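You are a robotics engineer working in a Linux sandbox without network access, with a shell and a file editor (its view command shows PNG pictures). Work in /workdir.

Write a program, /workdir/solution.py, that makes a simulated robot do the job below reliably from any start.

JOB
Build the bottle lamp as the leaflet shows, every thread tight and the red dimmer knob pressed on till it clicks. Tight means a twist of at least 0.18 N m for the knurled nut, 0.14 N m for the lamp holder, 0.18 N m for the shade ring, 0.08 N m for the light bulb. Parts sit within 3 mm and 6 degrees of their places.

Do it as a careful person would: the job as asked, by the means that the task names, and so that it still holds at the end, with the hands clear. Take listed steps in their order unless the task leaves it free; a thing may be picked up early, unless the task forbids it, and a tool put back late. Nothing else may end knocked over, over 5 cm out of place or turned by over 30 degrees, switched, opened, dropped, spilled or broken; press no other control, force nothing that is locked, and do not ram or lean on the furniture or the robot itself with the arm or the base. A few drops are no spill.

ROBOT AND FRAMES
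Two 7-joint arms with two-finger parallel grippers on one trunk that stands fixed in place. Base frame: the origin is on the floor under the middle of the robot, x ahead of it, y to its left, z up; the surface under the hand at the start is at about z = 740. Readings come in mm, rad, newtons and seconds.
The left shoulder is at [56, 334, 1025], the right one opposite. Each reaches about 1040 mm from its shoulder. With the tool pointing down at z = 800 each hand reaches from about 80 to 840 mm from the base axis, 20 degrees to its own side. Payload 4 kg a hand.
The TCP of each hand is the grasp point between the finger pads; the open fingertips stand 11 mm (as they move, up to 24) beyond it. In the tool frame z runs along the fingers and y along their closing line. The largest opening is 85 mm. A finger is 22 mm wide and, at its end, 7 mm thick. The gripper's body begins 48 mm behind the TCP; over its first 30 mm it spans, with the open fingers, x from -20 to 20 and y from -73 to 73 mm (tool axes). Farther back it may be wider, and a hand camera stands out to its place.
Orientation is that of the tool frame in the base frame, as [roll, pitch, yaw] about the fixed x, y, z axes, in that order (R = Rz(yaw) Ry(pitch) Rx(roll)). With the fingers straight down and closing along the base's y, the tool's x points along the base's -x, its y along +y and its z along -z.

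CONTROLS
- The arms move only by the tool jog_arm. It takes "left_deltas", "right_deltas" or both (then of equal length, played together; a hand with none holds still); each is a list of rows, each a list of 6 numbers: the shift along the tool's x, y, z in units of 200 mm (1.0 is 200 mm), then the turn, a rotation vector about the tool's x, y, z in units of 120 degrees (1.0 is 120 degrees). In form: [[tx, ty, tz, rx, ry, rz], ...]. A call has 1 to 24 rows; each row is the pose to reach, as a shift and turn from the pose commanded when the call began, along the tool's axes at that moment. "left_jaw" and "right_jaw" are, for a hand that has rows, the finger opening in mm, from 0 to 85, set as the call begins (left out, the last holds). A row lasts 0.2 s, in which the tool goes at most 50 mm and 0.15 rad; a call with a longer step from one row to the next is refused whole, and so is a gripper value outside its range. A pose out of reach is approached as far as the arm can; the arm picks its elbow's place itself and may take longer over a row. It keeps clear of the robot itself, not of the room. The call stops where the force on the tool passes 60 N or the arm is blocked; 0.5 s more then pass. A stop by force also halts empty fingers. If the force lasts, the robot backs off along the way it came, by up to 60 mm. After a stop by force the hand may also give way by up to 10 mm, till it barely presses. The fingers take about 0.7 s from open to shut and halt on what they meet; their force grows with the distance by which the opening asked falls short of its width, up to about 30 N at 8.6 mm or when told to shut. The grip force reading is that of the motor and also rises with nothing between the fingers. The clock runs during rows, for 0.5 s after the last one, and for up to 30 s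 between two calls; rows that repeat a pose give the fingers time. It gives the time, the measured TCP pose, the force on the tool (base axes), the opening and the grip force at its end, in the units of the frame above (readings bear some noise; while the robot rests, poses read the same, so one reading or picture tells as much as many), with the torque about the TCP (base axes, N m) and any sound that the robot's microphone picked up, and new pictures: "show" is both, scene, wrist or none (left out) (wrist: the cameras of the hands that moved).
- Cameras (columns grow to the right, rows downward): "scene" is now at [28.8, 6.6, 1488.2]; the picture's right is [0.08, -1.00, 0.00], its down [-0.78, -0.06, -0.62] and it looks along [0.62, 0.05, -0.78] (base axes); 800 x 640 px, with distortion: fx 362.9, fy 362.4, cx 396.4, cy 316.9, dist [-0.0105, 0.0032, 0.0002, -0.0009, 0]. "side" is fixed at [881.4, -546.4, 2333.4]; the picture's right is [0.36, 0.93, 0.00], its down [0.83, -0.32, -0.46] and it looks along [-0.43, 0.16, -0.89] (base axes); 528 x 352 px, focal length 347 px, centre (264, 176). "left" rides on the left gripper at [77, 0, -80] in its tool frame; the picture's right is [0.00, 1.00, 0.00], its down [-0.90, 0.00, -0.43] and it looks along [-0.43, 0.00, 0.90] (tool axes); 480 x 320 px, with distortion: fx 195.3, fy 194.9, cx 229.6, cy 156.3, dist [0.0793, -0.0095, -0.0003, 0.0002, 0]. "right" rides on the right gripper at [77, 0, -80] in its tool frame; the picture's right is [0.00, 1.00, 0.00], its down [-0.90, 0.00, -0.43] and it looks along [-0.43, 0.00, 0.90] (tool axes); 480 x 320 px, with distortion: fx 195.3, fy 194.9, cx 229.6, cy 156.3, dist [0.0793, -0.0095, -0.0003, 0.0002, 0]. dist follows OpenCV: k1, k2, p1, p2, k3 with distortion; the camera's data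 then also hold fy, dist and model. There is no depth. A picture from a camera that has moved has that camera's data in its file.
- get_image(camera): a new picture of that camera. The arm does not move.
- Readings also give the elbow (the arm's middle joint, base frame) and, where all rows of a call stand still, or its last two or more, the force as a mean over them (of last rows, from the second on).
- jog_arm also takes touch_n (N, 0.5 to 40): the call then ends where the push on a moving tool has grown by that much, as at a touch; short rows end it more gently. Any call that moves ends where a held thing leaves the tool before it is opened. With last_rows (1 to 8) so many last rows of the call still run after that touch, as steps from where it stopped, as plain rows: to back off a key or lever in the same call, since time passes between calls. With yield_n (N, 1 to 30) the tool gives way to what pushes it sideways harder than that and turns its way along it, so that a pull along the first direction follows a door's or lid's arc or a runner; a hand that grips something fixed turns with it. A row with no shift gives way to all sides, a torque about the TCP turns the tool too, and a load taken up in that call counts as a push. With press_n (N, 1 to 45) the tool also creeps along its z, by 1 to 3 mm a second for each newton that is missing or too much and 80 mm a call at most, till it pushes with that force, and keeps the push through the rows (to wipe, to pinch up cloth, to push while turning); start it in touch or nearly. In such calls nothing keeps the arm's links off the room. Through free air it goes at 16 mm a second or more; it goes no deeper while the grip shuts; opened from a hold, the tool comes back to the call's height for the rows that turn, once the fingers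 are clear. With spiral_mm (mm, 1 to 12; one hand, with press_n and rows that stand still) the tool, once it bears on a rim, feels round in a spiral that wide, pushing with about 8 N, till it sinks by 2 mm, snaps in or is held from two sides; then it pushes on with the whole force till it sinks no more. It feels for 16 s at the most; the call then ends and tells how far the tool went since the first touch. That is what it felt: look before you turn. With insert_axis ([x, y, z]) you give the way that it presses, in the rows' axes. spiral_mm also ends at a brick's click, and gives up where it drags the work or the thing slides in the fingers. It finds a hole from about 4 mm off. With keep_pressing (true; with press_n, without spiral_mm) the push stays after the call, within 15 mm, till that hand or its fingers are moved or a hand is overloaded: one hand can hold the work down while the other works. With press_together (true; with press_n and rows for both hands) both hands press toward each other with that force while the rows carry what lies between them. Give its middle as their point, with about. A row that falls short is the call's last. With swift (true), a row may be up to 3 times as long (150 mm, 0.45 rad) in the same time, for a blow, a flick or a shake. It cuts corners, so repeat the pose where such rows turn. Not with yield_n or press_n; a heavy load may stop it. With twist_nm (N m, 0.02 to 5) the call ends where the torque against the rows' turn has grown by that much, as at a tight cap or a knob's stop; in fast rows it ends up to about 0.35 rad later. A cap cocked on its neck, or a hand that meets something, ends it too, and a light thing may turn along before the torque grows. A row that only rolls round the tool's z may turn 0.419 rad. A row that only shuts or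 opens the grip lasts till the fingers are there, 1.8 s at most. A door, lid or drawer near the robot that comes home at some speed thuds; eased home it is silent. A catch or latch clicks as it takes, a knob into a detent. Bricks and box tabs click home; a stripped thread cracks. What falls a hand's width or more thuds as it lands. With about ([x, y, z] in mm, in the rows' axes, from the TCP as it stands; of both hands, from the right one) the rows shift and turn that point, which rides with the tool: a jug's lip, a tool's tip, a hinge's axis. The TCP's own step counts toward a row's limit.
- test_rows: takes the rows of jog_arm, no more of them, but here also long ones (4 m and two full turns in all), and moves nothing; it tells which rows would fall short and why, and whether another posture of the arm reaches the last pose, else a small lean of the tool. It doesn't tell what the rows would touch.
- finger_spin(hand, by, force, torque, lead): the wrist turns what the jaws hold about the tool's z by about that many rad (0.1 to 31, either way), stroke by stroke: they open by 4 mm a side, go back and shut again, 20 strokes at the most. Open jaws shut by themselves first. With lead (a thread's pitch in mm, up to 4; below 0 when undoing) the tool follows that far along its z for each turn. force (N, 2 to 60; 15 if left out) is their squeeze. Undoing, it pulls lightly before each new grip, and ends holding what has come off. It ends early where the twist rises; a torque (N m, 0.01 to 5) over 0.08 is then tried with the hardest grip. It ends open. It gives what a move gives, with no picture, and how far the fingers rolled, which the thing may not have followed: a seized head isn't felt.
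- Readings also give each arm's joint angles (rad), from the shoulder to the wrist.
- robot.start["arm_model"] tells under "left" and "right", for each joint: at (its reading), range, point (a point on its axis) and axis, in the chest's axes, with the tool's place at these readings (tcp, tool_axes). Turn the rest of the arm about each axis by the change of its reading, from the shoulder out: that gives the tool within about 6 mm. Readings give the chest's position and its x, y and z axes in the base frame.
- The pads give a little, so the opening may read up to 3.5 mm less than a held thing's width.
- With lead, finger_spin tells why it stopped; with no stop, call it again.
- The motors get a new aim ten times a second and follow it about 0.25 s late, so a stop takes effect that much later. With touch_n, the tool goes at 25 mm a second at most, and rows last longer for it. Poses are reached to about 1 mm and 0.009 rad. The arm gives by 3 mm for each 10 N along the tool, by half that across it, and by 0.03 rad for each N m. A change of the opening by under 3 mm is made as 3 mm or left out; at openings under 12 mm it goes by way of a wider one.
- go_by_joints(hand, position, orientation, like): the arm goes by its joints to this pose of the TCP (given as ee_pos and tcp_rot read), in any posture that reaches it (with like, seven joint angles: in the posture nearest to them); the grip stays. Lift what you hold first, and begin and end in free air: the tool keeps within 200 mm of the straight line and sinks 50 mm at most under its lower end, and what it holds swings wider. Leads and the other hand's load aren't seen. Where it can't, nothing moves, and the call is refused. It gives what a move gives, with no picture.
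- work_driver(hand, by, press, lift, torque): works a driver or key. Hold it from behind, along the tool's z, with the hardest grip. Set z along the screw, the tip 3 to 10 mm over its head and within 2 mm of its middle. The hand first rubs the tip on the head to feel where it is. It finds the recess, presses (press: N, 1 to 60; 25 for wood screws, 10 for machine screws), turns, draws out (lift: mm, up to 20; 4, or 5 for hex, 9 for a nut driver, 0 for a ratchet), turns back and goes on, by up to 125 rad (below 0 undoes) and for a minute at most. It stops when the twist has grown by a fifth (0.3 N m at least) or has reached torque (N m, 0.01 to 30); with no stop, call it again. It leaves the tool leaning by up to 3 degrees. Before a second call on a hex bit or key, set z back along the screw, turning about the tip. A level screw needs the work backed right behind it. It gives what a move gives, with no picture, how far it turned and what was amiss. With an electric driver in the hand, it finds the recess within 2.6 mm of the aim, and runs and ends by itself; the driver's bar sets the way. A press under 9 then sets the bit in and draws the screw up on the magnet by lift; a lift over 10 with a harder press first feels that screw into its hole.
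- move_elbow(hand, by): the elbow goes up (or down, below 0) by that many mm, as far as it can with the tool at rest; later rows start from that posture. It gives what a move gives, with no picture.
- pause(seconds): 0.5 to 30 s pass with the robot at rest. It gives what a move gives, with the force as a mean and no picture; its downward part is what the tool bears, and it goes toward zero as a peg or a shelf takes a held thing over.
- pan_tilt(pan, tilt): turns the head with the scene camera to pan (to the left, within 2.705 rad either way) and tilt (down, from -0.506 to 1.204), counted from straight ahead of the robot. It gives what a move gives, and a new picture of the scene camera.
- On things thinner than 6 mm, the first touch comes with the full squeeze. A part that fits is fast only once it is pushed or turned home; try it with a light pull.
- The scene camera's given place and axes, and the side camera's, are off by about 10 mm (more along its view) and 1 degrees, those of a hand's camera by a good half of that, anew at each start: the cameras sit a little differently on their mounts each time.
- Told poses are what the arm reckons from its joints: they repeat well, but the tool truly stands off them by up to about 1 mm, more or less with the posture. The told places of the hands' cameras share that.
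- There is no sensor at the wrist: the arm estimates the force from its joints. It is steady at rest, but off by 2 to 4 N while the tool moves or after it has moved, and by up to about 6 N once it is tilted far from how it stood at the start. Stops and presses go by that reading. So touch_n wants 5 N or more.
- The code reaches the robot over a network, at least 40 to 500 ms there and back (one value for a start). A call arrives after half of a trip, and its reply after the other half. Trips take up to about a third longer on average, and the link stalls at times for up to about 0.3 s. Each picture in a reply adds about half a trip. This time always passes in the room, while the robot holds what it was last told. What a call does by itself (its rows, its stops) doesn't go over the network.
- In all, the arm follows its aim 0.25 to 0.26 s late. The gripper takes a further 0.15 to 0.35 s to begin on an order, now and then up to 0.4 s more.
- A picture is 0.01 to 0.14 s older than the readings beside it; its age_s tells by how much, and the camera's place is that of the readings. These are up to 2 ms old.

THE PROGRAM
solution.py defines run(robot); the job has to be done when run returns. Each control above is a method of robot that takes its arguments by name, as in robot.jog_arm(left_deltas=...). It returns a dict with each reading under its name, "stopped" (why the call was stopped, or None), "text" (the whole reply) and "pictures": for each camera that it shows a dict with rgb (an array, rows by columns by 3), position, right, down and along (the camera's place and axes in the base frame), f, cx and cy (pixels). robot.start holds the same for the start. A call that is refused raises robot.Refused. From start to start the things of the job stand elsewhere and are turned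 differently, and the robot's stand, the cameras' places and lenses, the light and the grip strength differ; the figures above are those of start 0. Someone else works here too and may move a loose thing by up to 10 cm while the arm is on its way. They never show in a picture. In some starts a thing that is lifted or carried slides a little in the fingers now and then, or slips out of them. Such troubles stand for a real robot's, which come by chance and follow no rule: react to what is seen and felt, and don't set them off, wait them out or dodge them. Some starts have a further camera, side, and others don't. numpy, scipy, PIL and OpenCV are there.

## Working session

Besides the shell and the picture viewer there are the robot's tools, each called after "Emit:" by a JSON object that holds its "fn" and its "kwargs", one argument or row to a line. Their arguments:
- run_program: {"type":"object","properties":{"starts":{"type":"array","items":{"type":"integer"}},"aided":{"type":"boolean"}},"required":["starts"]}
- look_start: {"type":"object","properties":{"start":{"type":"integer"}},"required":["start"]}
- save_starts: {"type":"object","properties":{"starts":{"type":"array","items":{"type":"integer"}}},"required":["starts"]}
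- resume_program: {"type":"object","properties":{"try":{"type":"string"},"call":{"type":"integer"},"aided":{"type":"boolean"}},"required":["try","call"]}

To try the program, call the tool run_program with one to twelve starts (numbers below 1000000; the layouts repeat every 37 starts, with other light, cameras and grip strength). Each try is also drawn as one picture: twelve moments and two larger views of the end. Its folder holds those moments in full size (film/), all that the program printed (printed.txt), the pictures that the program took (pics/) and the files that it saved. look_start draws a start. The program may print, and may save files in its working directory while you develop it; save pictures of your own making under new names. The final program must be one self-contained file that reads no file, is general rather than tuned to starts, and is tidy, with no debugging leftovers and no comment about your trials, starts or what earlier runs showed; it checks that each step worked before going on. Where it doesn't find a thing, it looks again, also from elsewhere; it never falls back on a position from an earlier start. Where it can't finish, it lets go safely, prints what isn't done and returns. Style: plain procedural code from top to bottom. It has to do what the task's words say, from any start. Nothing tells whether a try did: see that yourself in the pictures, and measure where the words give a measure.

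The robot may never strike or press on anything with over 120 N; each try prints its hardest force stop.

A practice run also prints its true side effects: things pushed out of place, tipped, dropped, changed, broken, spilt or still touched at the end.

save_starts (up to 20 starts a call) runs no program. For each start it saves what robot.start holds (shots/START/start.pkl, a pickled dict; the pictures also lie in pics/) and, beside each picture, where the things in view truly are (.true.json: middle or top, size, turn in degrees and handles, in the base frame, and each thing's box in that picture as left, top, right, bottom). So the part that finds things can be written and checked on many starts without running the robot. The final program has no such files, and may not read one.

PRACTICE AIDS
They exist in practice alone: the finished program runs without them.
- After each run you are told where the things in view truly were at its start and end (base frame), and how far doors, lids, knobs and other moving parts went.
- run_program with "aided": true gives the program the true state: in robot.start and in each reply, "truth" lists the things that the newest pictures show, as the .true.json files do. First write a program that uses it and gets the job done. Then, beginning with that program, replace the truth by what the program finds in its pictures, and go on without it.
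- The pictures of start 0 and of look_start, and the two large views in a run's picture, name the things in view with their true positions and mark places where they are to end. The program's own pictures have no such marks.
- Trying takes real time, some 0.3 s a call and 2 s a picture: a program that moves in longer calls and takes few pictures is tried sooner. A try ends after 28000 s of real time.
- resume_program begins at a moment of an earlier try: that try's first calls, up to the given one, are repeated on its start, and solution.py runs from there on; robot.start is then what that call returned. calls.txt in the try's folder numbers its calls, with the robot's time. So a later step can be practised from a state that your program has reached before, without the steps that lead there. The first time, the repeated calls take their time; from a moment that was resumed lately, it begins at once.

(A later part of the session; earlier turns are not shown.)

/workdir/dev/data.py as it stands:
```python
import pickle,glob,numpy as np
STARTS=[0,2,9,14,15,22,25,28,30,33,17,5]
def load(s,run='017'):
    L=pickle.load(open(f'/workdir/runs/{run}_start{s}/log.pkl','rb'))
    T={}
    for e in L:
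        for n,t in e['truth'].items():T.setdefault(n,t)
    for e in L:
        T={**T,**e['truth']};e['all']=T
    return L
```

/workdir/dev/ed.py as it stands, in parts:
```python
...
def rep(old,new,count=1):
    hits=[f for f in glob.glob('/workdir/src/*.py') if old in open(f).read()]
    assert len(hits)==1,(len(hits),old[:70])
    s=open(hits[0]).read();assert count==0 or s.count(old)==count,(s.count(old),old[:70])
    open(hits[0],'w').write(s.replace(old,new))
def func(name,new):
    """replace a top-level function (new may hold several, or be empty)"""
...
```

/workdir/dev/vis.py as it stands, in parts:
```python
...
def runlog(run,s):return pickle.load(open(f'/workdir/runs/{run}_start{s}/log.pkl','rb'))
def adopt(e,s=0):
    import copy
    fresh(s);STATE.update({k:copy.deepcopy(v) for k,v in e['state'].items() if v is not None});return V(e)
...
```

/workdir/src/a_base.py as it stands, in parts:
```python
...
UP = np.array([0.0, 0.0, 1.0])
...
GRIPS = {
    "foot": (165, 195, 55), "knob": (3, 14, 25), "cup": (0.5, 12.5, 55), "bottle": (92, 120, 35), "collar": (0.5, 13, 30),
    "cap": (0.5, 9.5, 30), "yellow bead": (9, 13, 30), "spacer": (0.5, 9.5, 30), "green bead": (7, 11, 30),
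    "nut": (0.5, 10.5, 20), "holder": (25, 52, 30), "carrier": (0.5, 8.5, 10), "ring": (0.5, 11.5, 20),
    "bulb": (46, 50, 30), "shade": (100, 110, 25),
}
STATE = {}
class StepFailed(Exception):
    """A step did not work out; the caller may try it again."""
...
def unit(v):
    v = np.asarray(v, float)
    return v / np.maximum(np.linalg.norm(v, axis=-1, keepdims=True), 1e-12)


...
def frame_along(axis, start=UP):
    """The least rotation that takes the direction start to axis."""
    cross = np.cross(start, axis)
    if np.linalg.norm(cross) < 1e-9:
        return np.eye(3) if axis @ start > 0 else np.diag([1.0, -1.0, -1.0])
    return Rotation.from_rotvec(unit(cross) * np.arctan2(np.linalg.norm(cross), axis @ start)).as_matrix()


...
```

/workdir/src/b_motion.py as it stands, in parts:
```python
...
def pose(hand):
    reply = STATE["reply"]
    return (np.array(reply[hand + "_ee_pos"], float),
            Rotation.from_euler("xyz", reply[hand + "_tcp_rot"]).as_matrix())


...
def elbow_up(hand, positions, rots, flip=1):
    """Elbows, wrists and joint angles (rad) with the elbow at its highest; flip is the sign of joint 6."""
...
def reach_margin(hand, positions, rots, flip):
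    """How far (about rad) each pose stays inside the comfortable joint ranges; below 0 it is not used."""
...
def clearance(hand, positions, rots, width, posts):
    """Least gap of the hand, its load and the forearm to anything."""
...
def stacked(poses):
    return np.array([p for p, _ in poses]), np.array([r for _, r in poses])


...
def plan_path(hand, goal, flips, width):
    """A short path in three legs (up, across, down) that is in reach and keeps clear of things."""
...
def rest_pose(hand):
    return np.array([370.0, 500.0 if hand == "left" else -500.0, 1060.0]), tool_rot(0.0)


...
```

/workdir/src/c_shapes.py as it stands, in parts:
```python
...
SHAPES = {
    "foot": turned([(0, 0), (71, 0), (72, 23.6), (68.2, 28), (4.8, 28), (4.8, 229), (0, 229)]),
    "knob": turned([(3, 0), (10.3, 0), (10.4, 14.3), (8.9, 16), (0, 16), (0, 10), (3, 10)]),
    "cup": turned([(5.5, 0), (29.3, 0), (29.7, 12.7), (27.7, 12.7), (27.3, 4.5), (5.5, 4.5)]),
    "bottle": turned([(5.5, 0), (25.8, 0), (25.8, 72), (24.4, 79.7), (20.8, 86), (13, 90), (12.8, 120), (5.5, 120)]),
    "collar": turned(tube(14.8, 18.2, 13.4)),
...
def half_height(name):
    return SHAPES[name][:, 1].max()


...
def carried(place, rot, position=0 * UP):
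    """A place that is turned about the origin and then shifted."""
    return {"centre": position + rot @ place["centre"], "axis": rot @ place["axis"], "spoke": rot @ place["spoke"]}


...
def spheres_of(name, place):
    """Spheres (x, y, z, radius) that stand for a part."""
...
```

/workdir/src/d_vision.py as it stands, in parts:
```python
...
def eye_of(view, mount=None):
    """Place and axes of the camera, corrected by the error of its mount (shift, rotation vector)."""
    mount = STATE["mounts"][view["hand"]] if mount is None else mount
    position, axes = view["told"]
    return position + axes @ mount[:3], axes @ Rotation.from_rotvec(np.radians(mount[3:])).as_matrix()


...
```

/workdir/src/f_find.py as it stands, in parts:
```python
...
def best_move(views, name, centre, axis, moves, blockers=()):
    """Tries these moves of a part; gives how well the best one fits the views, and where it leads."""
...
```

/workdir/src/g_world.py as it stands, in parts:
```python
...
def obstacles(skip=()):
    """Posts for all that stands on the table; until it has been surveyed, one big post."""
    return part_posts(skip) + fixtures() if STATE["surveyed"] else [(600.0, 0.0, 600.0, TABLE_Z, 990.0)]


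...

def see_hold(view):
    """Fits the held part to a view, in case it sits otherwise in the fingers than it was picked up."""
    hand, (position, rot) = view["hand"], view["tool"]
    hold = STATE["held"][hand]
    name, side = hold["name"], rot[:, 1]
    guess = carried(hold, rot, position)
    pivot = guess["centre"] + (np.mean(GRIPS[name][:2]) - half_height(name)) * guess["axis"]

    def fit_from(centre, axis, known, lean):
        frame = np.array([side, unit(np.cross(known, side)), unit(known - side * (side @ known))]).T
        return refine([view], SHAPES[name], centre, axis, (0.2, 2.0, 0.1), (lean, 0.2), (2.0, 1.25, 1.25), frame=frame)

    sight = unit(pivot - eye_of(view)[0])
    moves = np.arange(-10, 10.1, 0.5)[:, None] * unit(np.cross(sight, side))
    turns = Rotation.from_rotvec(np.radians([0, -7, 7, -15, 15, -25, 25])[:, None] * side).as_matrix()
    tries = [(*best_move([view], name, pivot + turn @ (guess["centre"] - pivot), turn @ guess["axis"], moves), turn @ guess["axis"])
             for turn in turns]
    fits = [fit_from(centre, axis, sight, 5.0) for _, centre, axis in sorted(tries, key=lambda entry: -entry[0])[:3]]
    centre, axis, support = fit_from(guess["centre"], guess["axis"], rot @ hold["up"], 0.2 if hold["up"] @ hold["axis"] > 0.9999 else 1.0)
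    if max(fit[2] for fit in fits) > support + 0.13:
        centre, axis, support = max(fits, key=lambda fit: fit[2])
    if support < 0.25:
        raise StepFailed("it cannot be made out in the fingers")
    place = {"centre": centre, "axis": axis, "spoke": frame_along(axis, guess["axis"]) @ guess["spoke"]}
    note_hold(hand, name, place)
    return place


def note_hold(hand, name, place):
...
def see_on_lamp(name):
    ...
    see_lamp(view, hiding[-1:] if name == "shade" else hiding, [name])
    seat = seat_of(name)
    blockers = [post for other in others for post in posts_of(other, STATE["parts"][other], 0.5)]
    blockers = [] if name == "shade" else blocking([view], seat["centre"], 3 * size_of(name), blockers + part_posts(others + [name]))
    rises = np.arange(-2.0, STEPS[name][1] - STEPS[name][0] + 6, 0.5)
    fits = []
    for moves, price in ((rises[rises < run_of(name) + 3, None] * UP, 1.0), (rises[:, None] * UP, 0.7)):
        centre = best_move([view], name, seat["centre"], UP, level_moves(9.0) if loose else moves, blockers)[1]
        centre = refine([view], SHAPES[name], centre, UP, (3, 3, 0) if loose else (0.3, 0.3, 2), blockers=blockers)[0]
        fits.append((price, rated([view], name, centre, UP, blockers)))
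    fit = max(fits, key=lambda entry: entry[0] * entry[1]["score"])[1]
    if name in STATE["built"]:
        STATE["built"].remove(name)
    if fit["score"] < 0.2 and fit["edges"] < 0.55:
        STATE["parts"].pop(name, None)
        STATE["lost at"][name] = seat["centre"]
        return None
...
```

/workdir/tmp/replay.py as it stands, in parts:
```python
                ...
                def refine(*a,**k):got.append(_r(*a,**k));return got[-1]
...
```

```bash
cd /workdir; cat src/i_steps.py
```

```text
# ---------------------------------------------------------------- handling

def settle(hand, position, rot):
    """Moves straight to a pose and takes out what is left of the error."""
    move(hand, position, rot, step=25.0)
    STATE["aim"][hand] = None
    if not STATE["reply"]["stopped"] and np.linalg.norm(pose(hand)[0] - position) > 0.4:
        move(hand, position, rot)
    if np.linalg.norm(pose(hand)[0] - position) > 3:
        raise StepFailed("the %s hand does not get to its pose" % hand)


def reach_down(hand, position, rot):
    """Lowers the open fingers round a part, and goes back if they meet something."""
    above = aim(hand)
    for _ in range(2):
        move(hand, position, rot, step=8.0, touch_n=8.0)
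        if np.linalg.norm(pose(hand)[0] - position) < 2.5:
            return
    move(hand, *above)
    raise StepFailed("the fingers met something on their way down")


def grip(hand, name, place):
    """Shuts the fingers on a part and checks by their opening that they hold it."""
    jaw = opening(hand)
    if abs(set_jaw(hand, 0) - grip_width(name)) > 2.6:
        set_jaw(hand, jaw)
        return False
    position, rot = pose(hand)
    side = rot[:, 1]
    square = frame_along(unit(place["axis"] - side * (side @ place["axis"])), place["axis"])
    centre = place["centre"] - side * (side @ (place["centre"] - position))
    note_hold(hand, name, {"centre": centre, "axis": square @ place["axis"], "spoke": square @ place["spoke"]})
    STATE["parts"].pop(name, None)
    return True


def pick(name, views, onward, least=-120.0):
    """Picks a loose part up in a way that suits what is to follow; gives the hand, or None if there is no such way."""
    for _ in range(3):
        grasp = plan_grasp(name, onward)
        if grasp is None or grasp["merit"] < least:
            return None
        hand, before = grasp["hand"], STATE["parts"][name]
        travel(hand, grasp["position"] + grasp["lift"], grasp["rot"], grasp["jaw"], [-grasp["lift"]])
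        views = views[-2:] + [look(hand)]
        if not track(name, views):
            raise StepFailed("it is no longer where it was")
        after = STATE["parts"][name]
        axis = after["axis"] * np.sign(after["axis"] @ before["axis"])
        change = after["centre"] - before["centre"]
        if np.linalg.norm(change) < 4 and abs(change[2]) < 1.2 and angle_between(axis, before["axis"]) < 5:
            break
    rot = frame_along(axis, before["axis"]) @ grasp["rot"]
    position = after["centre"] - rot @ grasp["hold"]["centre"]
    settle(hand, position + grasp["lift"], rot)
    reach_down(hand, position, rot)
    lift = grasp["lift"]
    if not grip(hand, name, carried(grasp["hold"], rot, position)):
        shift(hand, lift)
        raise StepFailed("the fingers did not shut on it")
    if name != "foot" and apart(after["centre"], seat_of(name)["centre"]) < 20:
        lift = UP * max(lift[2], STEPS[name][1] + HOVER - underside(hand))
    shift(hand, lift, step=20.0)
    return hand


def underside(hand):
    return held_place(hand)["centre"][2] - half_height(STATE["held"][hand]["name"])


def release(hand, back=45.0):
    """Opens the fingers a little and draws them back from the part."""
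    place = held_place(hand)
    name = STATE["held"].pop(hand)["name"]
    STATE["parts"][name] = place
    set_jaw(hand, grip_width(name) + 10)
    shift(hand, -back * aim(hand)[1][:, 2], step=25.0)


def set_down(hand):
    """Puts the held part on a free spot of the board."""
    name = STATE["held"][hand]["name"]
    merit, position, rot = plan_setting(hand, name, STATE["held"][hand])
    if not np.isfinite(merit):
        raise StepFailed("there is no free spot for it")
    travel(hand, position + 30 * UP, rot, onward=[-30 * UP])
    move(hand, position - 5 * UP, rot, step=4.0, touch_n=10.0 if name == "foot" else 6.0)
    release(hand)


def pass_over(giver):
    """Passes the held part to the other hand, which then has it by its other end; gives that hand."""
    taker, name = other_hand(giver), STATE["held"][giver]["name"]
    merit, giving, (position, rot) = plan_passing(giver, name, dict(STATE["held"][giver], axis=UP))
    if not np.isfinite(merit):
        raise StepFailed("the hands cannot meet")
    travel(giver, *giving, onward=[-110 * giving[1][:, 2]])
    planned = giving[0] + giving[1] @ STATE["held"][giver]["centre"]
    position = position + see_hold(look(giver))["centre"] - planned
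    STATE["parked"][giver] = True
    try:
        travel(taker, position - 110 * rot[:, 2], rot, grip_width(name) + 20, [110 * rot[:, 2]])
        settle(taker, position - 35 * rot[:, 2], rot)
        reach_down(taker, position, rot)
        if not grip(taker, name, held_place(giver)):
            raise StepFailed("the other hand did not get hold of it")
        release(giver, 110.0)
        del STATE["parts"][name]
    finally:
        if giver in STATE["held"] and not STATE["parked"][taker]:
            move(taker, position - 110 * rot[:, 2], rot)
        STATE["parked"][giver] = False
    return taker


def fetch(name):
    """Picks a part up so that it can go onto the lamp, turning it over or moving it to a free spot first if need be."""
    for _ in range(3):
        views = [locate(name)]
        hand = pick(name, views, plan_placing, -60.0)
        if hand:
            return hand
        flipped = name not in SYMMETRIC and STATE["parts"][name]["axis"][2] < -0.8
        hand = pick(name, views, plan_passing) if flipped else None
        hand = pass_over(hand) if hand else pick(name, views, plan_setting)
        if not hand:
            break
        set_down(hand)
    raise StepFailed("there is no way to pick it up")


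# ---------------------------------------------------------------- building

def press_down(hand, push, axis, **options):
    jog(hand, [aim(hand)] * 4, press_n=push, insert_axis=unit(axis).tolist(), **options)


def lower_part(hand, name):
    """Slides the held part down to its seat or the start of its thread; tells whether it got there."""
    goal, searches = STEPS[name][0] + run_of(name), 0
    for _ in range(14):
        before = underside(hand)
        shift(hand, (goal - 3 - before) * UP, step=5.0, touch_n=6.0)
        stuck = before - underside(hand) < 1.5
        if underside(hand) - goal < (min(0.65 * (STEPS[name][1] - goal), 6.5) if stuck else 1.3):
            return True
        if stuck and searches == 2:
            break
        if stuck:
            press_down(hand, 8.0, aim(hand)[1].T @ -UP, spiral_mm=4.0)
            searches += 1
    return False


def press_knob():
    """Presses on the knob with the shut fingers, harder each time, until it clicks."""
    top = STATE["parts"]["knob"]["centre"] + half_height("knob") * UP
    merit, hand, position, rot = plan_push(top)
    if not np.isfinite(merit):
        raise StepFailed("no hand gets at it")
    travel(hand, position + 25 * UP, rot, 30, [-25 * UP])
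    see_lamp(look(hand))
    position[:2] += STATE["parts"]["knob"]["centre"][:2] - top[:2]
    set_jaw(hand, 0)
    settle(hand, position + 12 * UP, rot)
    for _ in range(3):
        if pose(hand)[0][2] > position[2] + 4:
            move(hand, position - 2 * UP, rot, step=3.0, touch_n=6.0)
    # The arm gives twice as much along the tool as across it, so this way of creeping pushes straight down.
    for push in (24.0, 35.0, 45.0):
        if not STATE["clicked"]:
            press_down(hand, push, rot.T @ -UP * [1, 1, 2])
    move(hand, position + 25 * UP, rot, step=15.0)
    set_jaw(hand, 30)


def line_up(hand):
    """Brings the held part upright just above its place on the lamp, going by a picture of both."""
    name = STATE["held"][hand]["name"]
    for _ in range(3):
        merit, position, rot = plan_placing(hand, name, STATE["held"][hand])
        if not np.isfinite(merit):
            raise StepFailed("it cannot go onto the lamp as it is held")
        offset = plan_peek(hand, position, rot)
        stroke = (STEPS[name][1] + HOVER - STEPS[name][0]) * UP
        travel(hand, position + offset, rot, onward=[-offset, -offset - stroke / 2, -offset - stroke])
        view = look(hand)
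        place = see_hold(view)
        see_lamp(view, posts_of(name, place))
        if name == "knob" and not find_shaft([view], posts_of(name, place)):
            raise StepFailed("its shaft is not to be seen")
        if angle_between(place["axis"], UP) < 6:
            break
    rot = frame_along(UP, place["axis"]) @ pose(hand)[1]
    centre = np.r_[seat_of(name)["centre"][:2], STEPS[name][1] + HOVER + half_height(name)]
    settle(hand, centre - rot @ STATE["held"][hand]["centre"], rot)


def put_on(name):
    """Takes a part from the table to its seat on the lamp."""
    hand = fetch(name)
    for _ in range(3):
        line_up(hand)
        above = aim(hand)
        if lower_part(hand, name):
            release(hand)
            return
        move(hand, *above, step=15.0)
    raise StepFailed("it does not go down to its seat")


def screw_down(name):
    """Grips a threaded part from above and turns it until the twist tells that it is tight."""
    run, pitch, twist, tips = THREADS[name]
    height = STATE["parts"][name]["centre"][2] - half_height(name) + tips + fingertip(grip_width(name))
    position = np.r_[seat_of(name)["centre"][:2], height]
    merit, hand, rot = plan_spin(position)
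    if not np.isfinite(merit):
        raise StepFailed("no hand gets above it")
    travel(hand, position + 30 * UP, rot, grip_width(name) + 16, [-30 * UP])
    see_lamp(look(hand))
    position[:2] = seat_of(name)["centre"][:2]
    settle(hand, position + 30 * UP, rot)
    reach_down(hand, position, rot)
    tight = False
    for _ in range(2 + int(run / pitch / 2)):
        stopped = call("finger_spin", hand=hand, by=12.5, lead=pitch, torque=twist)["stopped"]
        tight = "twist" in (stopped or "")
        if stopped:
            break
    STATE["aim"][hand] = None
    shift(hand, (position[2] + 30 - pose(hand)[0][2]) * UP, jaw=grip_width(name) + 16, step=20.0)
    return tight


def fit_part(name):
    """One step of the leaflet: puts a part on, checks that it sits, and presses it home or tightens it if need be."""
    place = STATE["parts"].get(name)
    last = place["centre"] if place else STATE["lost at"].get(name)
    nearby = last is not None and apart(last, seat_of(name)["centre"]) < (20 if place else 60)
    if not nearby or see_on_lamp(name) is None:
        put_on(name)
        if see_on_lamp(name) is None:
            raise StepFailed("it does not sit right on the lamp")
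    if name == "knob" and not STATE["clicked"]:
        press_knob()
        if see_on_lamp(name) is None or not STATE["clicked"]:
            raise StepFailed("it has not clicked home")
    if name in THREADS:
        tight, rise = screw_down(name), see_on_lamp(name)
        if rise is None or rise > 2.5 or not tight:
            raise StepFailed("it is not screwed home yet")


def ready_foot(name):
    """The leaflet's first step: sees that the foot stands within reach, and finds its dimmer shaft."""
    view = locate(name)
    if not handy(STATE["parts"][name]["centre"]):
        hand = pick(name, [view], plan_setting)
        if not hand:
            raise StepFailed("there is no way to move it within reach")
        set_down(hand)
        view = locate(name)
    top = np.r_[STATE["parts"][name]["centre"][:2], FOOT_TOP]
    if not handy(top) or not find_shaft([view, look_at(top, SHAFT_RADIUS, (280, 340), 15)], part_posts([name])):
        raise StepFailed("it is out of reach, or its shaft is not to be seen")


# ---------------------------------------------------------------- the job

def free_hands():
    """Sets down what the hands hold, and opens fingers that have shut on nothing or on the rod."""
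    for hand in HANDS:
        if hand not in STATE["held"] and opening(hand) < 14:
            set_jaw(hand, 30)
    for hand in list(STATE["held"]):
        set_down(hand)


def persist(step, name):
    """Tries a step until it has worked; tells whether it has."""
    for STATE["setbacks"] in range(8):
        try:
            free_hands()
            if STATE["lamp unsure"]:
                locate("foot")
                STATE["lamp unsure"] = False
            step(name)
            return True
        except (StepFailed, STATE["robot"].Refused) as trouble:
            print("%s: %s" % (name, trouble))
    return False


def leave_start():
    """Lifts both hands and takes them out to their sides, elbows up."""
    for hand in HANDS:
        move(hand, np.maximum(pose(hand)[0], [0, -2000, 1085]))
        STATE["parked"][hand] = go_by_joints(hand, rest_pose(hand)[0] + 25 * UP, rest_pose(hand)[1])


def withdraw(_):
    for hand in HANDS:
        if not STATE["parked"][hand]:
            park(hand)


def run(robot):
    STATE.clear()
    STATE.update({"robot": robot, "reply": robot.start, "arms": {hand: arm_model(robot.start, hand) for hand in HANDS},
                  "aim": {}, "parked": dict.fromkeys(HANDS, False), "held": {}, "clicked": False,
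                  "mounts": {}, "wood": {}, "pictures": {}, "parts": {}, "built": [], "fallen": set(), "lost at": {},
                  "surveyed": False, "lamp unsure": False, "setbacks": 0, "random": np.random.default_rng(1)})
    set_frame("board", 600.0, 0.0, 0.0)
    set_frame("leaflet", 2000.0, 0.0, 0.0)
    leave_start()
    steps = [(survey, "survey"), (ready_foot, "foot")] + [(fit_part, name) for name in STEPS]
    while steps and persist(*steps[0]):
        steps.pop(0)
    persist(withdraw, "hands")
    print("Not done: " + ", ".join(name for _, name in steps) if steps else "The lamp is built.")
```

```bash
cd /workdir; cat dev/ed.py dev/d.sh dev/vis.py tmp/replay.py; ls runs | tail -5; ls runs/018*
```

```text
import re,glob
def rep(old,new,count=1):
    hits=[f for f in glob.glob('/workdir/src/*.py') if old in open(f).read()]
    assert len(hits)==1,(len(hits),old[:70])
    s=open(hits[0]).read();assert count==0 or s.count(old)==count,(s.count(old),old[:70])
    open(hits[0],'w').write(s.replace(old,new))
def func(name,new):
    """replace a top-level function (new may hold several, or be empty)"""
    for f in glob.glob('/workdir/src/*.py'):
        s=open(f).read();m=re.search(r'^def %s\(.*?(?=^\S|\Z)'%re.escape(name),s,re.S|re.M)
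        m=re.search(r'^def %s\([^\n]*\n(?:[ \t][^\n]*\n|\n)*'%re.escape(name),s,re.M)
        if m:
            last=m.end()==len(s);body=new.strip('\n')
            open(f,'w').write((s[:m.start()]+(body+('\n' if last else '\n\n\n') if body else '')+s[m.end():]).rstrip('\n')+'\n');return
    raise KeyError(name)
#!/bin/bash
# dev/d.sh run start from-time to-time
awk -v a=${3:-0} -v b=${4:-99999} '$1+0>=a && $1+0<=b && $1 ~ /^[0-9]+$/' /workdir/runs/$1_start$2/detail.txt | sed -e "s/the force on the tool changed by as much as was asked//; s/jog_arm //; s/stopped in //; s/ (left hand)://; s/ (right hand)://; s/{'touch_n': 6.0}/touch/; s/ it sank and bears again, or is held from two sides/sank/; s/the [a-z]* tool went since the first touch://; s/\[\] //; s/score -1.00 //; s/  */ /g; s/the twist at the wrist rose to the torque asked for/TWIST/" | cut -c1-200
import sys,time;sys.path.insert(0,'/workdir/dev')
import glob
for f in sorted(glob.glob('/workdir/src/[a-z]_*.py')):exec(compile(open(f).read(),f,'exec'))
from data import *;from mont import mont
np.set_printoptions(precision=2,suppress=True,linewidth=190)
NAMES={'foot':'lamp foot','knob':'dimmer knob','cup':'brass foot cup','bottle':'drilled bottle','collar':'twine collar','cap':'brass neck cap','yellow bead':'yellow wooden bead','spacer':'white spacer','green bead':'green wooden bead','nut':'knurled nut','holder':'lamp holder','carrier':'shade carrier','ring':'shade ring','bulb':'light bulb','shade':'lamp shade'}
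SHORT={v:k for k,v in NAMES.items()}
def zero():STATE['mounts']={c:np.zeros(6) for c in('left','right','scene','side')}
zero();STATE['wood']={}
def V(e):return make_view(e['pic'],e['cam'],e['pose'],e['w'])
def tc(e,n):
    t=e['all'][NAMES[n]];c=np.array(t['centre'],float)
    if t['tilt']==0 and t['foot_top_z'][0]==749:c[2]=749+SHAPES[n][:,1].max()
    return c,t['tilt']
def crop(view,pts,lists,size=200,pad=8):
    px=project(view,pts);lo=px.min(0)-pad;hi=px.max(0)+pad;c=(lo+hi)/2;s=size/(hi-lo).max()
    M=np.array([[s,0,size/2-s*c[0]],[0,s,size/2-s*c[1]]])
    im=cv2.warpAffine(view['rgb'][:,:,::-1].astype(np.uint8),M,(size,size),flags=cv2.INTER_CUBIC)
    for q,col in lists:
        for u in q@M[:,:2].T+M[:,2]:cv2.circle(im,(int(u[0]*16),int(u[1]*16)),14,col,-1,cv2.LINE_AA,4)
    return im
import os
if os.path.exists('/workdir/tmp/refcal_tool.pkl'):REF=pickle.load(open('/workdir/tmp/refcal_tool.pkl','rb'))
def useref(s):
    for h in HANDS:STATE['mounts'][h]=REF[s,h][:6].copy()
def overlay(v,sec,c,ax,size=200,edges=True):
    p,o,b=outline(v,sec,c,ax)
    if len(p)<3:return np.zeros((size,size,3),np.uint8)
    return crop(v,p,[(project(v,p),(0,0,255))],size)
RUNCAL=pickle.load(open('/workdir/tmp/runcal.pkl','rb'))
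def usecal(s):
    STATE['mounts']=dict(RUNCAL[s][0]);STATE['board']=RUNCAL[s][1];STATE['wood']=RUNCAL[s][2] if len(RUNCAL[s])>2 else {}
def fresh(s=0):
    st=pickle.load(open(f'/workdir/shots/{s%37}/start.pkl','rb'))
    STATE.update({"reply":st,"arms": {hand: arm_model(st, hand) for hand in HANDS},"aim": {}, "parked": dict.fromkeys(HANDS, False), "held": {}, "clicked": False,
                  "pictures": {}, "parts": {}, "built": [], "fallen": set(), "lost at": {},
                  "surveyed": True, "lamp unsure": False, "setbacks": 0, "random": np.random.default_rng(1)})
def perr(n,pl,T):
    t=T.get(NAMES[n])
    if t is None:return '?'
    c=np.array(t['centre'],float)
    if n=='carrier':c[2]-=2.2
    tilt=angle_between(pl['axis'],UP)
    dt=min(tilt,180-tilt)-min(t['tilt'],180-t['tilt']) if n in SYMMETRIC else tilt-t['tilt']
    d=pl['centre']-c
    return ' !%s %.0f'%(d.round(1),dt) if np.hypot(*d[:2])>2 or abs(d[2])>2.5 or abs(dt)>4 else ''
def runlog(run,s):return pickle.load(open(f'/workdir/runs/{run}_start{s}/log.pkl','rb'))
def adopt(e,s=0):
    import copy
    fresh(s);STATE.update({k:copy.deepcopy(v) for k,v in e['state'].items() if v is not None});return V(e)
def true_place(e,n):
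    t=e['all'][NAMES[n]];c=np.array(t['centre'],float)
    if n=='carrier':c[2]-=2.2
    return c,t['tilt']
exec(open('/workdir/dev/vis.py').read())
# replay.py what run:start ...   (what: inspect, lamp, hold, track)
what=sys.argv[1].split(',');only=os.environ.get('ONLY')
def D(n,p,e):
    t=e['all'][NAMES[n]];c=true_place(e,n)[0];tilt=angle_between(p['axis'],UP)
    dt=min(tilt,180-tilt)-min(t['tilt'],180-t['tilt']) if n in SYMMETRIC else tilt-t['tilt']
    return p['centre']-c,dt
def F(d,dt):return '%5.1f %5.1f %5.1f t%3.0f%s'%(*d,dt,' !!' if np.hypot(*d[:2])>2.2 or abs(d[2])>2.5 or abs(dt)>5 else '')
for a in sys.argv[2:]:
    run,s=a.split(':');s=int(s);L=runlog(run,s)
    for k,e in enumerate(L):
        n=e['step'];ctx=e['ctx']
        if n not in LOOKS or (only and n not in only.split(',')):continue
        v=adopt(e,s);look_at=lambda *a,**k:v;pose=lambda h:v['tool'];tag='%d#%d %-11s'%(s,k,n)
        try:
            if 'inspect' in what and ctx[-2:]==['inspect','look_at'] and n in STATE['parts']:
                ok=inspect(n);p=STATE['parts'].get(n);print(tag,'inspect',p and '%.2f %.2f %s'%(p.get('score',0),p.get('edges',0),F(*D(n,p,e))))
            if 'track' in what and ctx[-1:]==['pick']:
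                ok=track(n,[V(L[k-1]),v]);p=STATE['parts'][n];r=rated([v],n,p['centre'],p['axis'],blocking([v],p['centre'],2*size_of(n),part_posts([n])));print(tag,'track',ok,'%.2f %.2f %s'%(r['score'],r['edges'],F(*D(n,p,e))))
            if 'lamp' in what and ctx[-2:]==['see_on_lamp','look_at']:
                _r=rated;got=[]
                def rated(*a):got.append(_r(*a));return got[-1]
                try:r=see_on_lamp(n)
                finally:rated=_r
                print(tag,'on lamp',None if r is None else round(r,1),'true %.0f'%(e['all'][NAMES[n]]['foot_top_z'][0]-STEPS[n][0]),' / '.join('%.2f %.2f %s'%(p['score'],p['edges'],F(*D(n,p,e))) for p in got[:1 if np.allclose(got[0]['centre'],got[1]['centre'],atol=1) else 2]),'foot',D('foot',STATE['parts']['foot'],e)[0][:2].round(1))
            if 'hold' in what and ctx[-1:]==['line_up']:
                h=STATE['held'][v['hand']]
                if 'up' not in h:
                    j=max(j for j in range(k) if L[j]['ctx'][-1:]==['pick']);h['up']=L[j]['pose'][1].T@UP
                    if L[k-1]['ctx'][-1:]!=['pick']:continue
                g=held_place(v['hand']);_r=refine;got=[]
                def refine(*a,**k):got.append(_r(*a,**k));return got[-1]
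                try:p=see_hold(v)
                finally:refine=_r
                print(tag,'hold prior',F(*D(n,g,e)),'| fit',F(*D(n,p,e)),'| %.2f alt %.2f'%(got[-1][2],max(x[2] for x in got[:-1])))
        except StepFailed as x:print(tag,x)
017_start5
017_start9
018_start0
018_start5
018_start9
runs/018_start0:
calls.txt
detail.txt
film
film.png
log.pkl
pics
printed.txt
solution.py

runs/018_start5:
calls.txt
detail.txt
film
film.png
log.pkl
pics
printed.txt
solution.py

runs/018_start9:
calls.txt
detail.txt
film
film.png
log.pkl
pics
printed.txt
solution.py
```

```bash
cd /workdir; export OMP_NUM_THREADS=1 OPENBLAS_NUM_THREADS=1
cat > tmp/e2.py <<'EOF'
import sys;sys.path.insert(0,'/workdir/dev')
from ed import *
func('see_hold','''
def see_hold(view):
    """Fits the held part to a view, in case it sits otherwise in the fingers than it was picked up."""
    hand, (position, rot) = view["hand"], view["tool"]
    hold = STATE["held"][hand]
    name, side = hold["name"], rot[:, 1]
    guess = carried(hold, rot, position)
    pivot = guess["centre"] + (np.mean(GRIPS[name][:2]) - half_height(name)) * guess["axis"]
    across = unit(np.cross(pivot - eye_of(view)[0], side))
    frame = np.array([side, across, np.cross(side, across)]).T

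    def fit_from(centre, axis, depth, lean):
        return refine([view], SHAPES[name], centre, axis, (0.2, 2.0, depth), (lean, 0), (2.0, 1.25, 1.25), frame=frame)

    moves = np.arange(-10, 10.1, 0.5)[:, None] * across
    turns = Rotation.from_rotvec(np.radians([0, -7, 7, -15, 15, -25, 25])[:, None] * side).as_matrix()
    tries = [(*best_move([view], name, pivot + turn @ (guess["centre"] - pivot), turn @ guess["axis"], moves), turn @ guess["axis"])
             for turn in turns]
    fits = [fit_from(centre, axis, 0.1, 5.0) for _, centre, axis in sorted(tries, key=lambda entry: -entry[0])[:3]]
    centre, axis, support = fit_from(guess["centre"], guess["axis"], 0, 0 if hold["stood"] else 1.0)
    if max(fit[2] for fit in fits) > support + 0.13:
        centre, axis, support = max(fits, key=lambda fit: fit[2])
    if support < 0.25:
        raise StepFailed("it cannot be made out in the fingers")
    place = {"centre": centre, "axis": axis, "spoke": frame_along(axis, guess["axis"]) @ guess["spoke"]}
    note_hold(hand, name, place, hold["stood"])
    return place
''')
func('note_hold','''
def note_hold(hand, name, place, stood):
    """Notes a part in the tool frame, and whether it stood upright when it was gripped, which makes its tilt sure."""
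    position, rot = pose(hand)
    hold = carried(place, rot.T, -rot.T @ position)
    STATE["held"][hand] = dict(hold, name=name, stood=stood, spheres=spheres_of(name, hold))
''')
rep('''    note_hold(hand, name, {"centre": centre, "axis": square @ place["axis"], "spoke": square @ place["spoke"]})
''','''    note_hold(hand, name, dict(carried(place, square), centre=centre), abs(place["axis"][2]) > 0.9999)
''')
rep('(3, 3, 0) if loose else (0.3, 0.3, 2)','(3, 3, 0) if loose else (0, 0, 2)')
EOF
python3 tmp/e2.py
python3 - <<'EOF'
s=open('/workdir/tmp/replay.py').read()
s=s.replace("""if 'up' not in h:
                    j=max(j for j in range(k) if L[j]['ctx'][-1:]==['pick']);h['up']=L[j]['pose'][1].T@UP
""","""if 'stood' not in h:
                    j=max(j for j in range(k) if L[j]['ctx'][-1:]==['pick']);h['stood']=abs((L[j]['pose'][1].T@UP)@h['axis'])>0.9999
""")
open('/workdir/tmp/replay.py','w').write(s)
EOF
(python3 tmp/replay.py hold,lamp 018:5 > tmp/o1.txt 2>&1 &  python3 tmp/replay.py hold,lamp 018:9 018:0 > tmp/o2.txt 2>&1; wait); cat tmp/o1.txt tmp/o2.txt | grep hold; cat tmp/o1.txt tmp/o2.txt | grep -v hold | cut -c1-120
```

```text
5#14 knob        hold prior  -0.2   0.5   0.1 t  0 | fit  -0.1   0.5   0.5 t  6 !! | 0.44 alt 0.90
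5#20 cup         hold prior  -0.1  -0.4  -0.8 t  0 | fit  -0.3  -0.5  -0.8 t  0 | 0.78 alt 0.82
5#24 bottle      hold prior   0.7   0.3   0.4 t -1 | fit   0.6   0.1   0.4 t -1 | 0.69 alt 0.78
5#29 collar      hold prior   0.6   0.3   1.4 t -3 | fit   0.7   0.3  -1.3 t -2 | 0.60 alt 0.75
5#37 cap         hold prior   0.1  -0.1  -0.6 t  0 | fit  -0.0  -0.1  -0.6 t  0 | 0.90 alt 0.92
5#42 yellow bead hold prior  -1.4  -0.7   2.3 t -1 | fit  -0.9  -0.4   2.2 t -1 | 0.85 alt 0.87
5#46 spacer      hold prior   1.3  -0.3   1.4 t -1 | fit   0.7  -0.3   1.5 t -1 | 0.51 alt 0.52
5#51 green bead  hold prior   0.8  -0.9   1.1 t  0 | fit   0.4  -0.3   1.3 t  0 | 0.97 alt 0.97
5#55 nut         hold prior  -0.1   0.5   0.5 t  0 | fit  -0.1   0.2   0.4 t  0 | 0.73 alt 0.73
5#61 holder      hold prior  -0.5  -0.1   0.5 t -1 | fit  -0.9  -0.3   0.3 t  1 | 0.55 alt 0.52
5#62 holder      on lamp 4.1 true 5 0.28 0.57   1.3  -0.5  -0.9 t  0 foot [ 1.3 -0.5]
5#64 holder      on lamp 0.2 true 0 0.68 0.68   0.3  -0.9   0.2 t  0 foot [ 0.3 -0.9]
5#69 carrier     hold prior   0.9  -1.0  -0.4 t -0 | fit   0.6  -1.1  -0.3 t -0 | 0.78 alt 0.79
5#74 ring        hold prior   0.4  -0.7  -0.1 t  0 | fit   0.4  -0.9  -0.1 t  0 | 0.73 alt 0.73
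5#81 bulb        hold prior  -0.2   0.0   0.8 t -1 | fit  -0.1   0.1   0.8 t -1 | 0.84 alt 0.83
5#87 shade       hold prior   0.1  -0.3  -0.1 t  0 | fit  -0.4  -0.1  -0.0 t  0 | 0.51 alt 0.54
9#12 knob        hold prior  -0.2   0.3   0.3 t  0 | fit   0.3   0.4   0.3 t  0 | 1.00 alt 1.00
9#16 cup         hold prior   0.3  -0.8  -0.2 t  0 | fit   0.2  -0.7  -0.2 t  0 | 0.70 alt 0.71
9#20 bottle      hold prior  -0.2   0.2  -0.6 t  0 | fit  -0.6   0.2  -0.6 t  0 | 0.85 alt 0.86
9#25 collar      hold prior  -0.1  -0.4  -0.7 t  0 | fit   0.1  -0.3  -0.7 t  0 | 0.82 alt 0.84
9#29 cap         hold prior  -0.3   0.5  -0.1 t  0 | fit  -0.3   0.4  -0.1 t  0 | 0.90 alt 0.92
9#33 yellow bead hold prior  -0.8   0.7   1.0 t -1 | fit   0.0   0.8   1.0 t -1 | 0.84 alt 0.88
9#38 yellow bead hold prior   0.0  -0.0   0.6 t -1 | fit  -0.0  -0.0   0.6 t -1 | 0.94 alt 0.93
9#43 yellow bead hold prior  -0.4  -0.3   0.1 t -1 | fit  -0.5   0.5   0.2 t -1 | 0.89 alt 0.90
9#49 yellow bead hold prior   0.2   0.1   1.8 t -3 | fit  -0.9   0.2   1.9 t -2 | 0.93 alt 0.94
9#54 yellow bead hold prior  -0.7   0.2   0.3 t  0 | fit  -0.8   0.5   0.3 t  0 | 0.94 alt 0.90
9#60 yellow bead hold prior   0.1  -0.1   1.9 t -5 | fit  -0.1   0.0   1.9 t  0 | 0.90 alt 0.91
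9#65 spacer      hold prior  -0.3  -0.1   0.4 t  0 | fit  -0.2   0.1   0.5 t  0 | 0.69 alt 0.60
9#69 green bead  hold prior  -0.3   0.4  -0.4 t -3 | fit  -0.9   0.4  -0.3 t -2 | 0.94 alt 0.94
9#73 nut         hold prior  -0.9  -0.3  -0.4 t  0 | fit  -0.7  -0.2  -0.5 t  0 | 0.75 alt 0.45
9#79 holder      hold prior  -0.9   1.8  -0.2 t-18 !! | fit  -1.0   2.1  -3.8 t -3 !! | 0.21 alt 0.71
9#81 holder      on lamp 4.2 true 5 0.71 0.70   0.4   0.5  -0.8 t  0 foot [0.4 0.5]
9#83 holder      on lamp -0.0 true 0 0.38 0.66   0.5   0.7  -0.0 t  0 foot [0.5 0.7]
9#86 carrier     hold prior  -0.0  -0.4   0.5 t  0 | fit  -0.3  -0.4   0.6 t  0 | 0.78 alt 0.76
9#90 ring        hold prior  -0.3   0.3  -0.0 t  1 | fit  -0.2   0.4   0.0 t  1 | 0.71 alt 0.77
9#100 bulb        hold prior   0.1   0.9   1.0 t -2 | fit   0.0   0.9   1.0 t -1 | 0.82 alt 0.90
9#119 shade       hold prior  -0.1   0.0  -0.4 t  0 | fit  -0.6   0.1  -0.3 t  0 | 0.56 alt 0.42
0#12 knob        hold prior   0.5   1.2   0.2 t  0 | fit   0.3   0.8   0.1 t  0 | 1.00 alt 1.00
0#17 knob        hold prior   0.4  -0.0   0.4 t  0 | fit   0.5   0.3   0.5 t  0 | 0.97 alt 1.00
0#23 cup         hold prior  -0.3  -0.1   0.4 t  0 | fit   0.2   0.7   0.6 t  0 | 0.90 alt 0.91
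0#27 bottle      hold prior   0.3   1.1   0.7 t  0 | fit   0.1   1.1   0.7 t  0 | 0.76 alt 0.86
0#33 collar      hold prior   0.3   0.7   1.8 t -1 | fit   0.0   0.4   1.7 t -1 | 0.78 alt 0.86
0#39 cap         hold prior   0.4   0.7  -0.5 t  0 | fit   0.5   0.7  -0.5 t  0 | 0.82 alt 0.84
0#43 yellow bead hold prior   0.7  -0.4  -0.6 t  0 | fit   0.4  -0.5  -0.5 t  0 | 0.96 alt 0.94
0#49 yellow bead hold prior   0.0  -0.2   1.0 t -6 !! | fit   0.2  -0.0   0.9 t  1 | 0.75 alt 0.94
0#55 yellow bead hold prior   0.1   0.2   1.9 t -7 !! | fit  -0.0   0.3   1.9 t -4 | 0.89 alt 0.90
0#62 yellow bead hold prior  -0.2  -0.5  -0.3 t -5 | fit  -0.7  -0.4  -0.1 t  2 | 0.99 alt 0.99
0#68 yellow bead hold prior  -0.1  -0.3  -0.7 t  0 | fit   0.2  -0.1  -0.8 t  0 | 0.86 alt 0.92
0#72 spacer      hold prior   0.4   1.1  -0.1 t -1 | fit   0.5   0.6   0.2 t -1 | 0.73 alt 0.81
0#80 spacer      hold prior   0.1   0.3  -0.4 t  0 | fit  -0.2   0.1  -0.3 t  3 | 0.79 alt 0.80
0#84 green bead  hold prior   0.5  -0.3  -0.1 t  0 | fit  -0.6   0.4   0.2 t  0 | 0.86 alt 0.99
0#91 green bead  hold prior   0.7   0.7   2.2 t -7 !! | fit   0.7   0.7   2.2 t -1 | 0.96 alt 0.96
0#97 green bead  hold prior  -0.8  -0.2  -0.7 t -6 !! | fit  -1.1  -0.3  -0.6 t  1 | 0.83 alt 0.81
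0#105 green bead  hold prior   0.5   0.9   1.8 t -8 !! | fit   0.2   0.6   1.9 t  2 | 1.00 alt 1.00
0#112 green bead  hold prior   0.2   0.7   0.7 t -8 !! | fit  -0.1   0.6   0.8 t -3 | 0.93 alt 0.93
0#117 green bead  hold prior  -0.1  -0.5  -0.1 t -1 | fit   0.3   0.7   1.6 t  3 | 0.48 alt 0.88
0#122 green bead  hold prior  -0.1   0.3   0.6 t -1 | fit  -0.6   0.4   0.7 t -1 | 0.90 alt 0.99
5#17 knob        on lamp 0.0 true 2 0.97 0.97   0.0  -0.2  -1.0 t  0 foot [-0.7  0.5]
5#21 cup         on lamp 1.0 true 0 0.76 0.82  -0.7  -0.1   1.4 t  0 foot [ 0.3 -0.1]
5#25 bottle      on lamp 0.8 true 0 0.55 0.54   2.1  -1.1   0.3 t  0 !! foot [ 2.1 -0.1]
5#30 collar      on lamp 1.3 true -0 0.26 0.64   0.2   0.3   0.5 t -1 foot [0.2 0.3]
5#38 cap         on lamp -0.5 true 0 0.66 0.72   0.2  -1.0  -0.5 t  0 foot [0.2 0. ]
5#43 yellow bead on lamp 0.2 true 0 0.75 0.76   1.1   0.4  -0.3 t  0 foot [1.1 0.4]
5#48 spacer      on lamp -0.7 true 0 0.23 0.53   1.4   0.4  -1.2 t  0 foot [1.4 0.4]
5#52 green bead  on lamp -1.2 true 0 0.77 0.84   1.9  -0.1  -1.7 t  0 foot [ 0.9 -0.1]
5#56 nut         on lamp 9.1 true 10 0.73 0.85  -0.4  -0.5   0.1 t  0 foot [-0.4 -0.5]
5#58 nut         on lamp 0.2 true 0 0.63 0.79   1.0  -0.1   0.2 t  0 foot [ 1.  -0.1]
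5#70 carrier     on lamp 1.7 true 0 0.48 0.55  -2.6   0.7   1.3 t  0 !! foot [-1.6 -0.3]
5#71 carrier     on lamp 2.0 true 0 0.46 0.57  -1.5   1.0   1.6 t  0 foot [-0.5  0. ]
5#75 ring        on lamp 5.7 true 6 0.74 0.79  -0.6  -0.5  -0.5 t  0 foot [-0.6 -0.5]
5#77 ring        on lamp 0.7 true 0 0.69 0.76   0.9  -0.8   0.5 t  0 foot [ 0.9 -0.8]
5#82 bulb        on lamp 9.0 true 8 0.54 0.78   0.2   1.2   0.5 t  0 foot [0.2 1.2]
5#84 bulb        on lamp 0.7 true 0 0.68 0.74   0.8  -0.8   1.2 t  0 foot [ 0.8 -0.8]
5#88 shade       on lamp 0.0 true 0 0.53 0.74   1.0   4.0   0.0 t  0 !! foot [1.8 3.5]
9#13 knob        on lamp 0.0 true 0 0.96 0.97  -0.9  -0.0   0.0 t  0 foot [0.3 1. ]
9#17 cup         on lamp 0.5 true 0 0.78 0.85  -0.6   0.4   0.8 t  0 foot [-0.6  0.4]
9#22 bottle      on lamp 0.6 true 0 0.67 0.67  -1.6  -1.1   0.1 t  0 foot [-0.6 -1.1]
9#26 collar      on lamp 0.9 true -0 0.29 0.56   0.2   1.1   0.1 t -2 foot [0.2 0.1]
9#30 cap         on lamp 1.0 true 0 0.68 0.82  -0.0  -0.1   1.0 t  0 foot [-0.  -0.1]
9#44 yellow bead on lamp -0.5 true 0 0.72 0.74   0.6  -0.7  -1.0 t  0 foot [-0.4 -0.7]
9#45 yellow bead on lamp -1.1 true 0 0.71 0.74   1.2   0.1  -1.6 t  0 foot [0.2 0.1]
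9#55 yellow bead on lamp -1.1 true 0 0.81 0.82  -0.9   0.4  -1.6 t  0 foot [-0.9  1.4]
9#56 yellow bead on lamp -1.3 true 0 0.86 0.87  -0.8   0.1  -1.8 t  0 foot [-0.8  1.1]
9#62 yellow bead on lamp 0.2 true 0 0.78 0.82   0.1   0.1  -0.3 t  0 foot [0.1 1.1]
9#66 spacer      on lamp -0.6 true 0 0.46 0.49  -1.1   0.8  -1.1 t  0 foot [-0.1  0.8]
9#70 green bead  on lamp 1.1 true 0 0.82 0.91  -1.2  -0.3   0.6 t  0 foot [-0.2 -0.3]
9#74 nut         on lamp 10.1 true 10 0.62 0.79  -0.7  -0.4   1.1 t  0 foot [-0.7 -0.4]
9#76 nut         on lamp -0.1 true 0 0.53 0.73  -0.1  -0.3  -0.1 t  0 foot [-0.1 -0.3]
9#87 carrier     on lamp 0.0 true 0 0.46 0.55   1.4  -0.5  -0.4 t  0 foot [0.4 0.5]
9#91 ring        on lamp 5.7 true 6 0.74 0.84   0.3  -0.2  -0.5 t  0 foot [ 0.3 -0.2]
9#93 ring        on lamp 1.0 true 0 0.68 0.77  -0.1  -0.2   0.8 t  0 foot [-0.1 -0.2]
9#94 ring        on lamp -0.2 true 0 0.74 0.78  -0.1   0.7  -0.4 t  0 foot [-0.1  0.7]
9#96 ring        on lamp -0.6 true 0 0.67 0.76  -0.2  -0.9  -0.8 t  0 foot [-0.2 -0.9]
9#102 bulb        on lamp 9.0 true 8 0.66 0.80  -0.0  -0.4   0.5 t  0 foot [-0.  -0.4]
9#104 bulb        on lamp 0.4 true 0 0.22 0.68  -0.1   0.9   0.9 t  0 foot [-0.1  0.9]
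9#120 shade       on lamp 0.0 true 0 0.49 0.80  -0.3   0.4   0.0 t  0 foot [ 0.8 -0.3]
9#121 shade       on lamp 0.0 true 0 0.48 0.77  -0.3   0.3   0.0 t  0 foot [ 0.5 -0.1]
9#124 shade       on lamp 0.0 true 0 0.47 0.80  -0.3   0.2   0.0 t  0 foot [ 1. -1.]
0#18 knob        on lamp 0.0 true 0 0.97 0.97  -1.0  -0.2   0.0 t  0 foot [-0.2  0.8]
0#24 cup         on lamp 2.3 true 0 0.80 0.91  -0.0   0.3   2.7 t  0 !! foot [1.  0.3]
0#29 bottle      on lamp 1.8 true 0 0.66 0.70   1.0   0.1   1.3 t  0 foot [1.  0.1]
0#34 collar      on lamp -0.8 true -0 0.41 0.83  -0.5   1.0  -1.6 t -2 foot [0.5 1. ]
0#40 cap         on lamp 0.9 true 0 0.68 0.77   1.5   0.5   0.9 t  0 foot [1.5 0.5]
0#44 yellow bead on lamp -0.6 true 0 0.72 0.76   1.4   0.1  -1.1 t  0 foot [1.4 1.1]
0#45 yellow bead on lamp -0.5 true 0 0.79 0.84   1.1   0.3  -1.0 t  0 foot [1.1 1.3]
0#51 yellow bead on lamp -0.6 true 0 0.74 0.75   0.0   0.8  -1.1 t  0 foot [ 0.  -0.2]
0#52 yellow bead on lamp -0.3 true 0 0.64 0.64   0.6   1.0  -0.8 t  0 foot [0.6 0. ]
0#57 yellow bead on lamp -1.3 true 0 0.82 0.84   0.5   0.3  -1.8 t  0 foot [-0.5  0.3]
0#58 yellow bead on lamp -1.0 true 0 0.87 0.90   0.2   0.1  -1.5 t  0 foot [-0.8  0.1]
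0#69 yellow bead on lamp -0.4 true 0 0.82 0.86   0.0   0.6  -0.9 t  0 foot [ 0.  -0.4]
0#81 spacer      on lamp -0.7 true 0 0.59 0.76   0.0   1.8  -1.2 t  0 foot [0.  1.8]
0#85 green bead  on lamp -0.6 true 0 0.65 0.62  -0.5  -1.1  -1.1 t  0 foot [ 0.5 -0.1]
0#86 green bead  on lamp -0.8 true 0 0.63 0.60  -0.5  -1.3  -1.3 t  0 foot [ 0.5 -0.3]
0#92 green bead  on lamp -0.6 true 0 0.50 0.47   1.6  -0.3  -1.1 t  0 foot [1.6 0.7]
0#93 green bead  on lamp 0.5 true 0 0.78 0.79   1.5  -0.1  -0.0 t  0 foot [1.5 0.9]
0#99 green bead  on lamp -0.8 true 0 0.80 0.81   0.4  -0.3  -1.3 t  0 foot [ 0.4 -0.3]
0#100 green bead  on lamp -0.6 true 0 0.79 0.78   0.2  -0.9  -1.1 t  0 foot [ 0.2 -0.9]
0#107 green bead  on lamp -1.0 true 0 0.72 0.74   1.2  -0.0  -1.5 t  0 foot [ 1.2 -0. ]
0#108 green bead  on lamp -0.3 true 0 0.89 0.96   1.1   0.5  -0.8 t  0 foot [1.1 0.5]
0#123 green bead  on lamp -0.5 true 0 0.77 0.77   0.3  -0.7  -1.0 t  0 foot [ 0.3 -0.7]
0#124 green bead  on lamp -0.8 true 0 0.80 0.80   0.1  -1.1  -1.3 t  0 foot [ 0.1 -1.1]
```

```bash
cd /workdir; export OMP_NUM_THREADS=1 OPENBLAS_NUM_THREADS=1
grep -n -B6 -A6 "no clear way" runs/018_start5/detail.txt | cut -c1-220
cat > tmp/t1.py <<'EOF'
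exec(open('/workdir/dev/vis.py').read())
L=runlog('018',5)
for k in (77,78,79):
    e=L[k];v=adopt(e,5);print(k,e['cam'],v['tool'][0],e['ctx'])
    h=e['cam'];STATE['aim'][h]=v['tool']
    for flips in((1,1),(-1,1),(-1,-1)):
        r=plan_path(h,rest_pose(h),flips,85);print(flips,r and (r[0][-1][0],r[2][0][0]),reach_margin(h,*stacked([v['tool']]),flips[0]))
    print(clearance(h,*stacked([v['tool'],rest_pose(h)]),85,obstacles()),STATE['parts']['foot']['centre'],elbow_up(h,*stacked([v['tool']]))[2])
EOF
python3 tmp/t1.py
```

```text
313-  1290    see_lamp err [ 0.8 -0.8  0.5] tilt 0(0) 
314-  1290  see_on_lamp rise 0.2 ring score -1.00 err [ 0.8 -0.8  0.1] tilt 0(0) true [1001.0, 1013.0] 
315-  1290 STEP bulb 0
316-  1296      look #78 l [519. -92. 873.] [  0. -10.  -0.] 
317-  1296  inspect bulb score 0.76 err [ 1.4 -0.4  0.9] tilt 71(71) 
318-  1296    plan_grasp plan_placing right merit -0.0 phi 30 tool [-71. -41.   0.] jaw 58 
319:  1296 FAILED bulb no clear way for the left hand ['fit_part', 'put_on', 'fetch', 'pick', 'travel', 'park', 'travel']
320-  1296 STEP bulb 1
321-  1302      look #79 l [ 456. -105.  872.] [-160.  -10.   -0.] 
322-  1302  inspect bulb score 0.74 err [ 0.5 -0.3  0.9] tilt 71(71) 
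323-  1302    plan_grasp plan_placing right merit 4.2 phi 30 tool [-71. -41.   0.] jaw 58 
324-  1314    look #80 r [ 493. -114.  825.] [-71. -41.  -0.] 
325-  1314    track True bulb score 0.67 err [ 0.6 -0.4  0.9] tilt 71(71) 
77 left [ 550.8   28.1 1097. ] ['see_on_lamp', 'look_at']
(1, 1) (array([ 550.8,   28.1, 1097. ]), array([ 370.,  500., 1060.])) [0.29]
(-1, 1) (array([ 550.8,   28.1, 1097. ]), array([ 370.,  500., 1060.])) [-0.47]
(-1, -1) (array([ 550.8,   28.1, 1097. ]), array([ 370.,  500., 1060.])) [-0.47]
[40. 40.] [566.98  42.17 863.5 ] [[0.64 0.64 0.   0.81 0.17 1.66 1.82]]
78 left [518.9 -92.5 873.2] ['inspect', 'look_at']
(1, 1) None [0.48]
(-1, 1) (array([518.9, -92.5, 873.2]), array([ 370.,  500., 1110.])) [-0.53]
(-1, -1) (array([518.9, -92.5, 873.2]), array([ 282.31,  451.93, 1110.  ])) [-0.53]
[31.17 40.  ] [567.79  41.16 863.5 ] [[ 0.69  1.01  0.    0.79 -0.11  1.47 -0.67]]
79 left [ 456.2 -104.6  872.3] ['inspect', 'look_at']
(1, 1) (array([321.46,  43.2 , 922.3 ]), array([ 370.,  500., 1060.])) [0.88]
(-1, 1) (array([321.46,  43.2 , 982.3 ]), array([ 370.,  500., 1060.])) [-0.45]
(-1, -1) (array([321.46,  43.2 , 982.3 ]), array([ 370.,  500., 1060.])) [-0.45]
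[40. 40.] [567.79  41.16 863.5 ] [[0.92 0.77 0.   1.29 0.19 1.03 1.78]]
```

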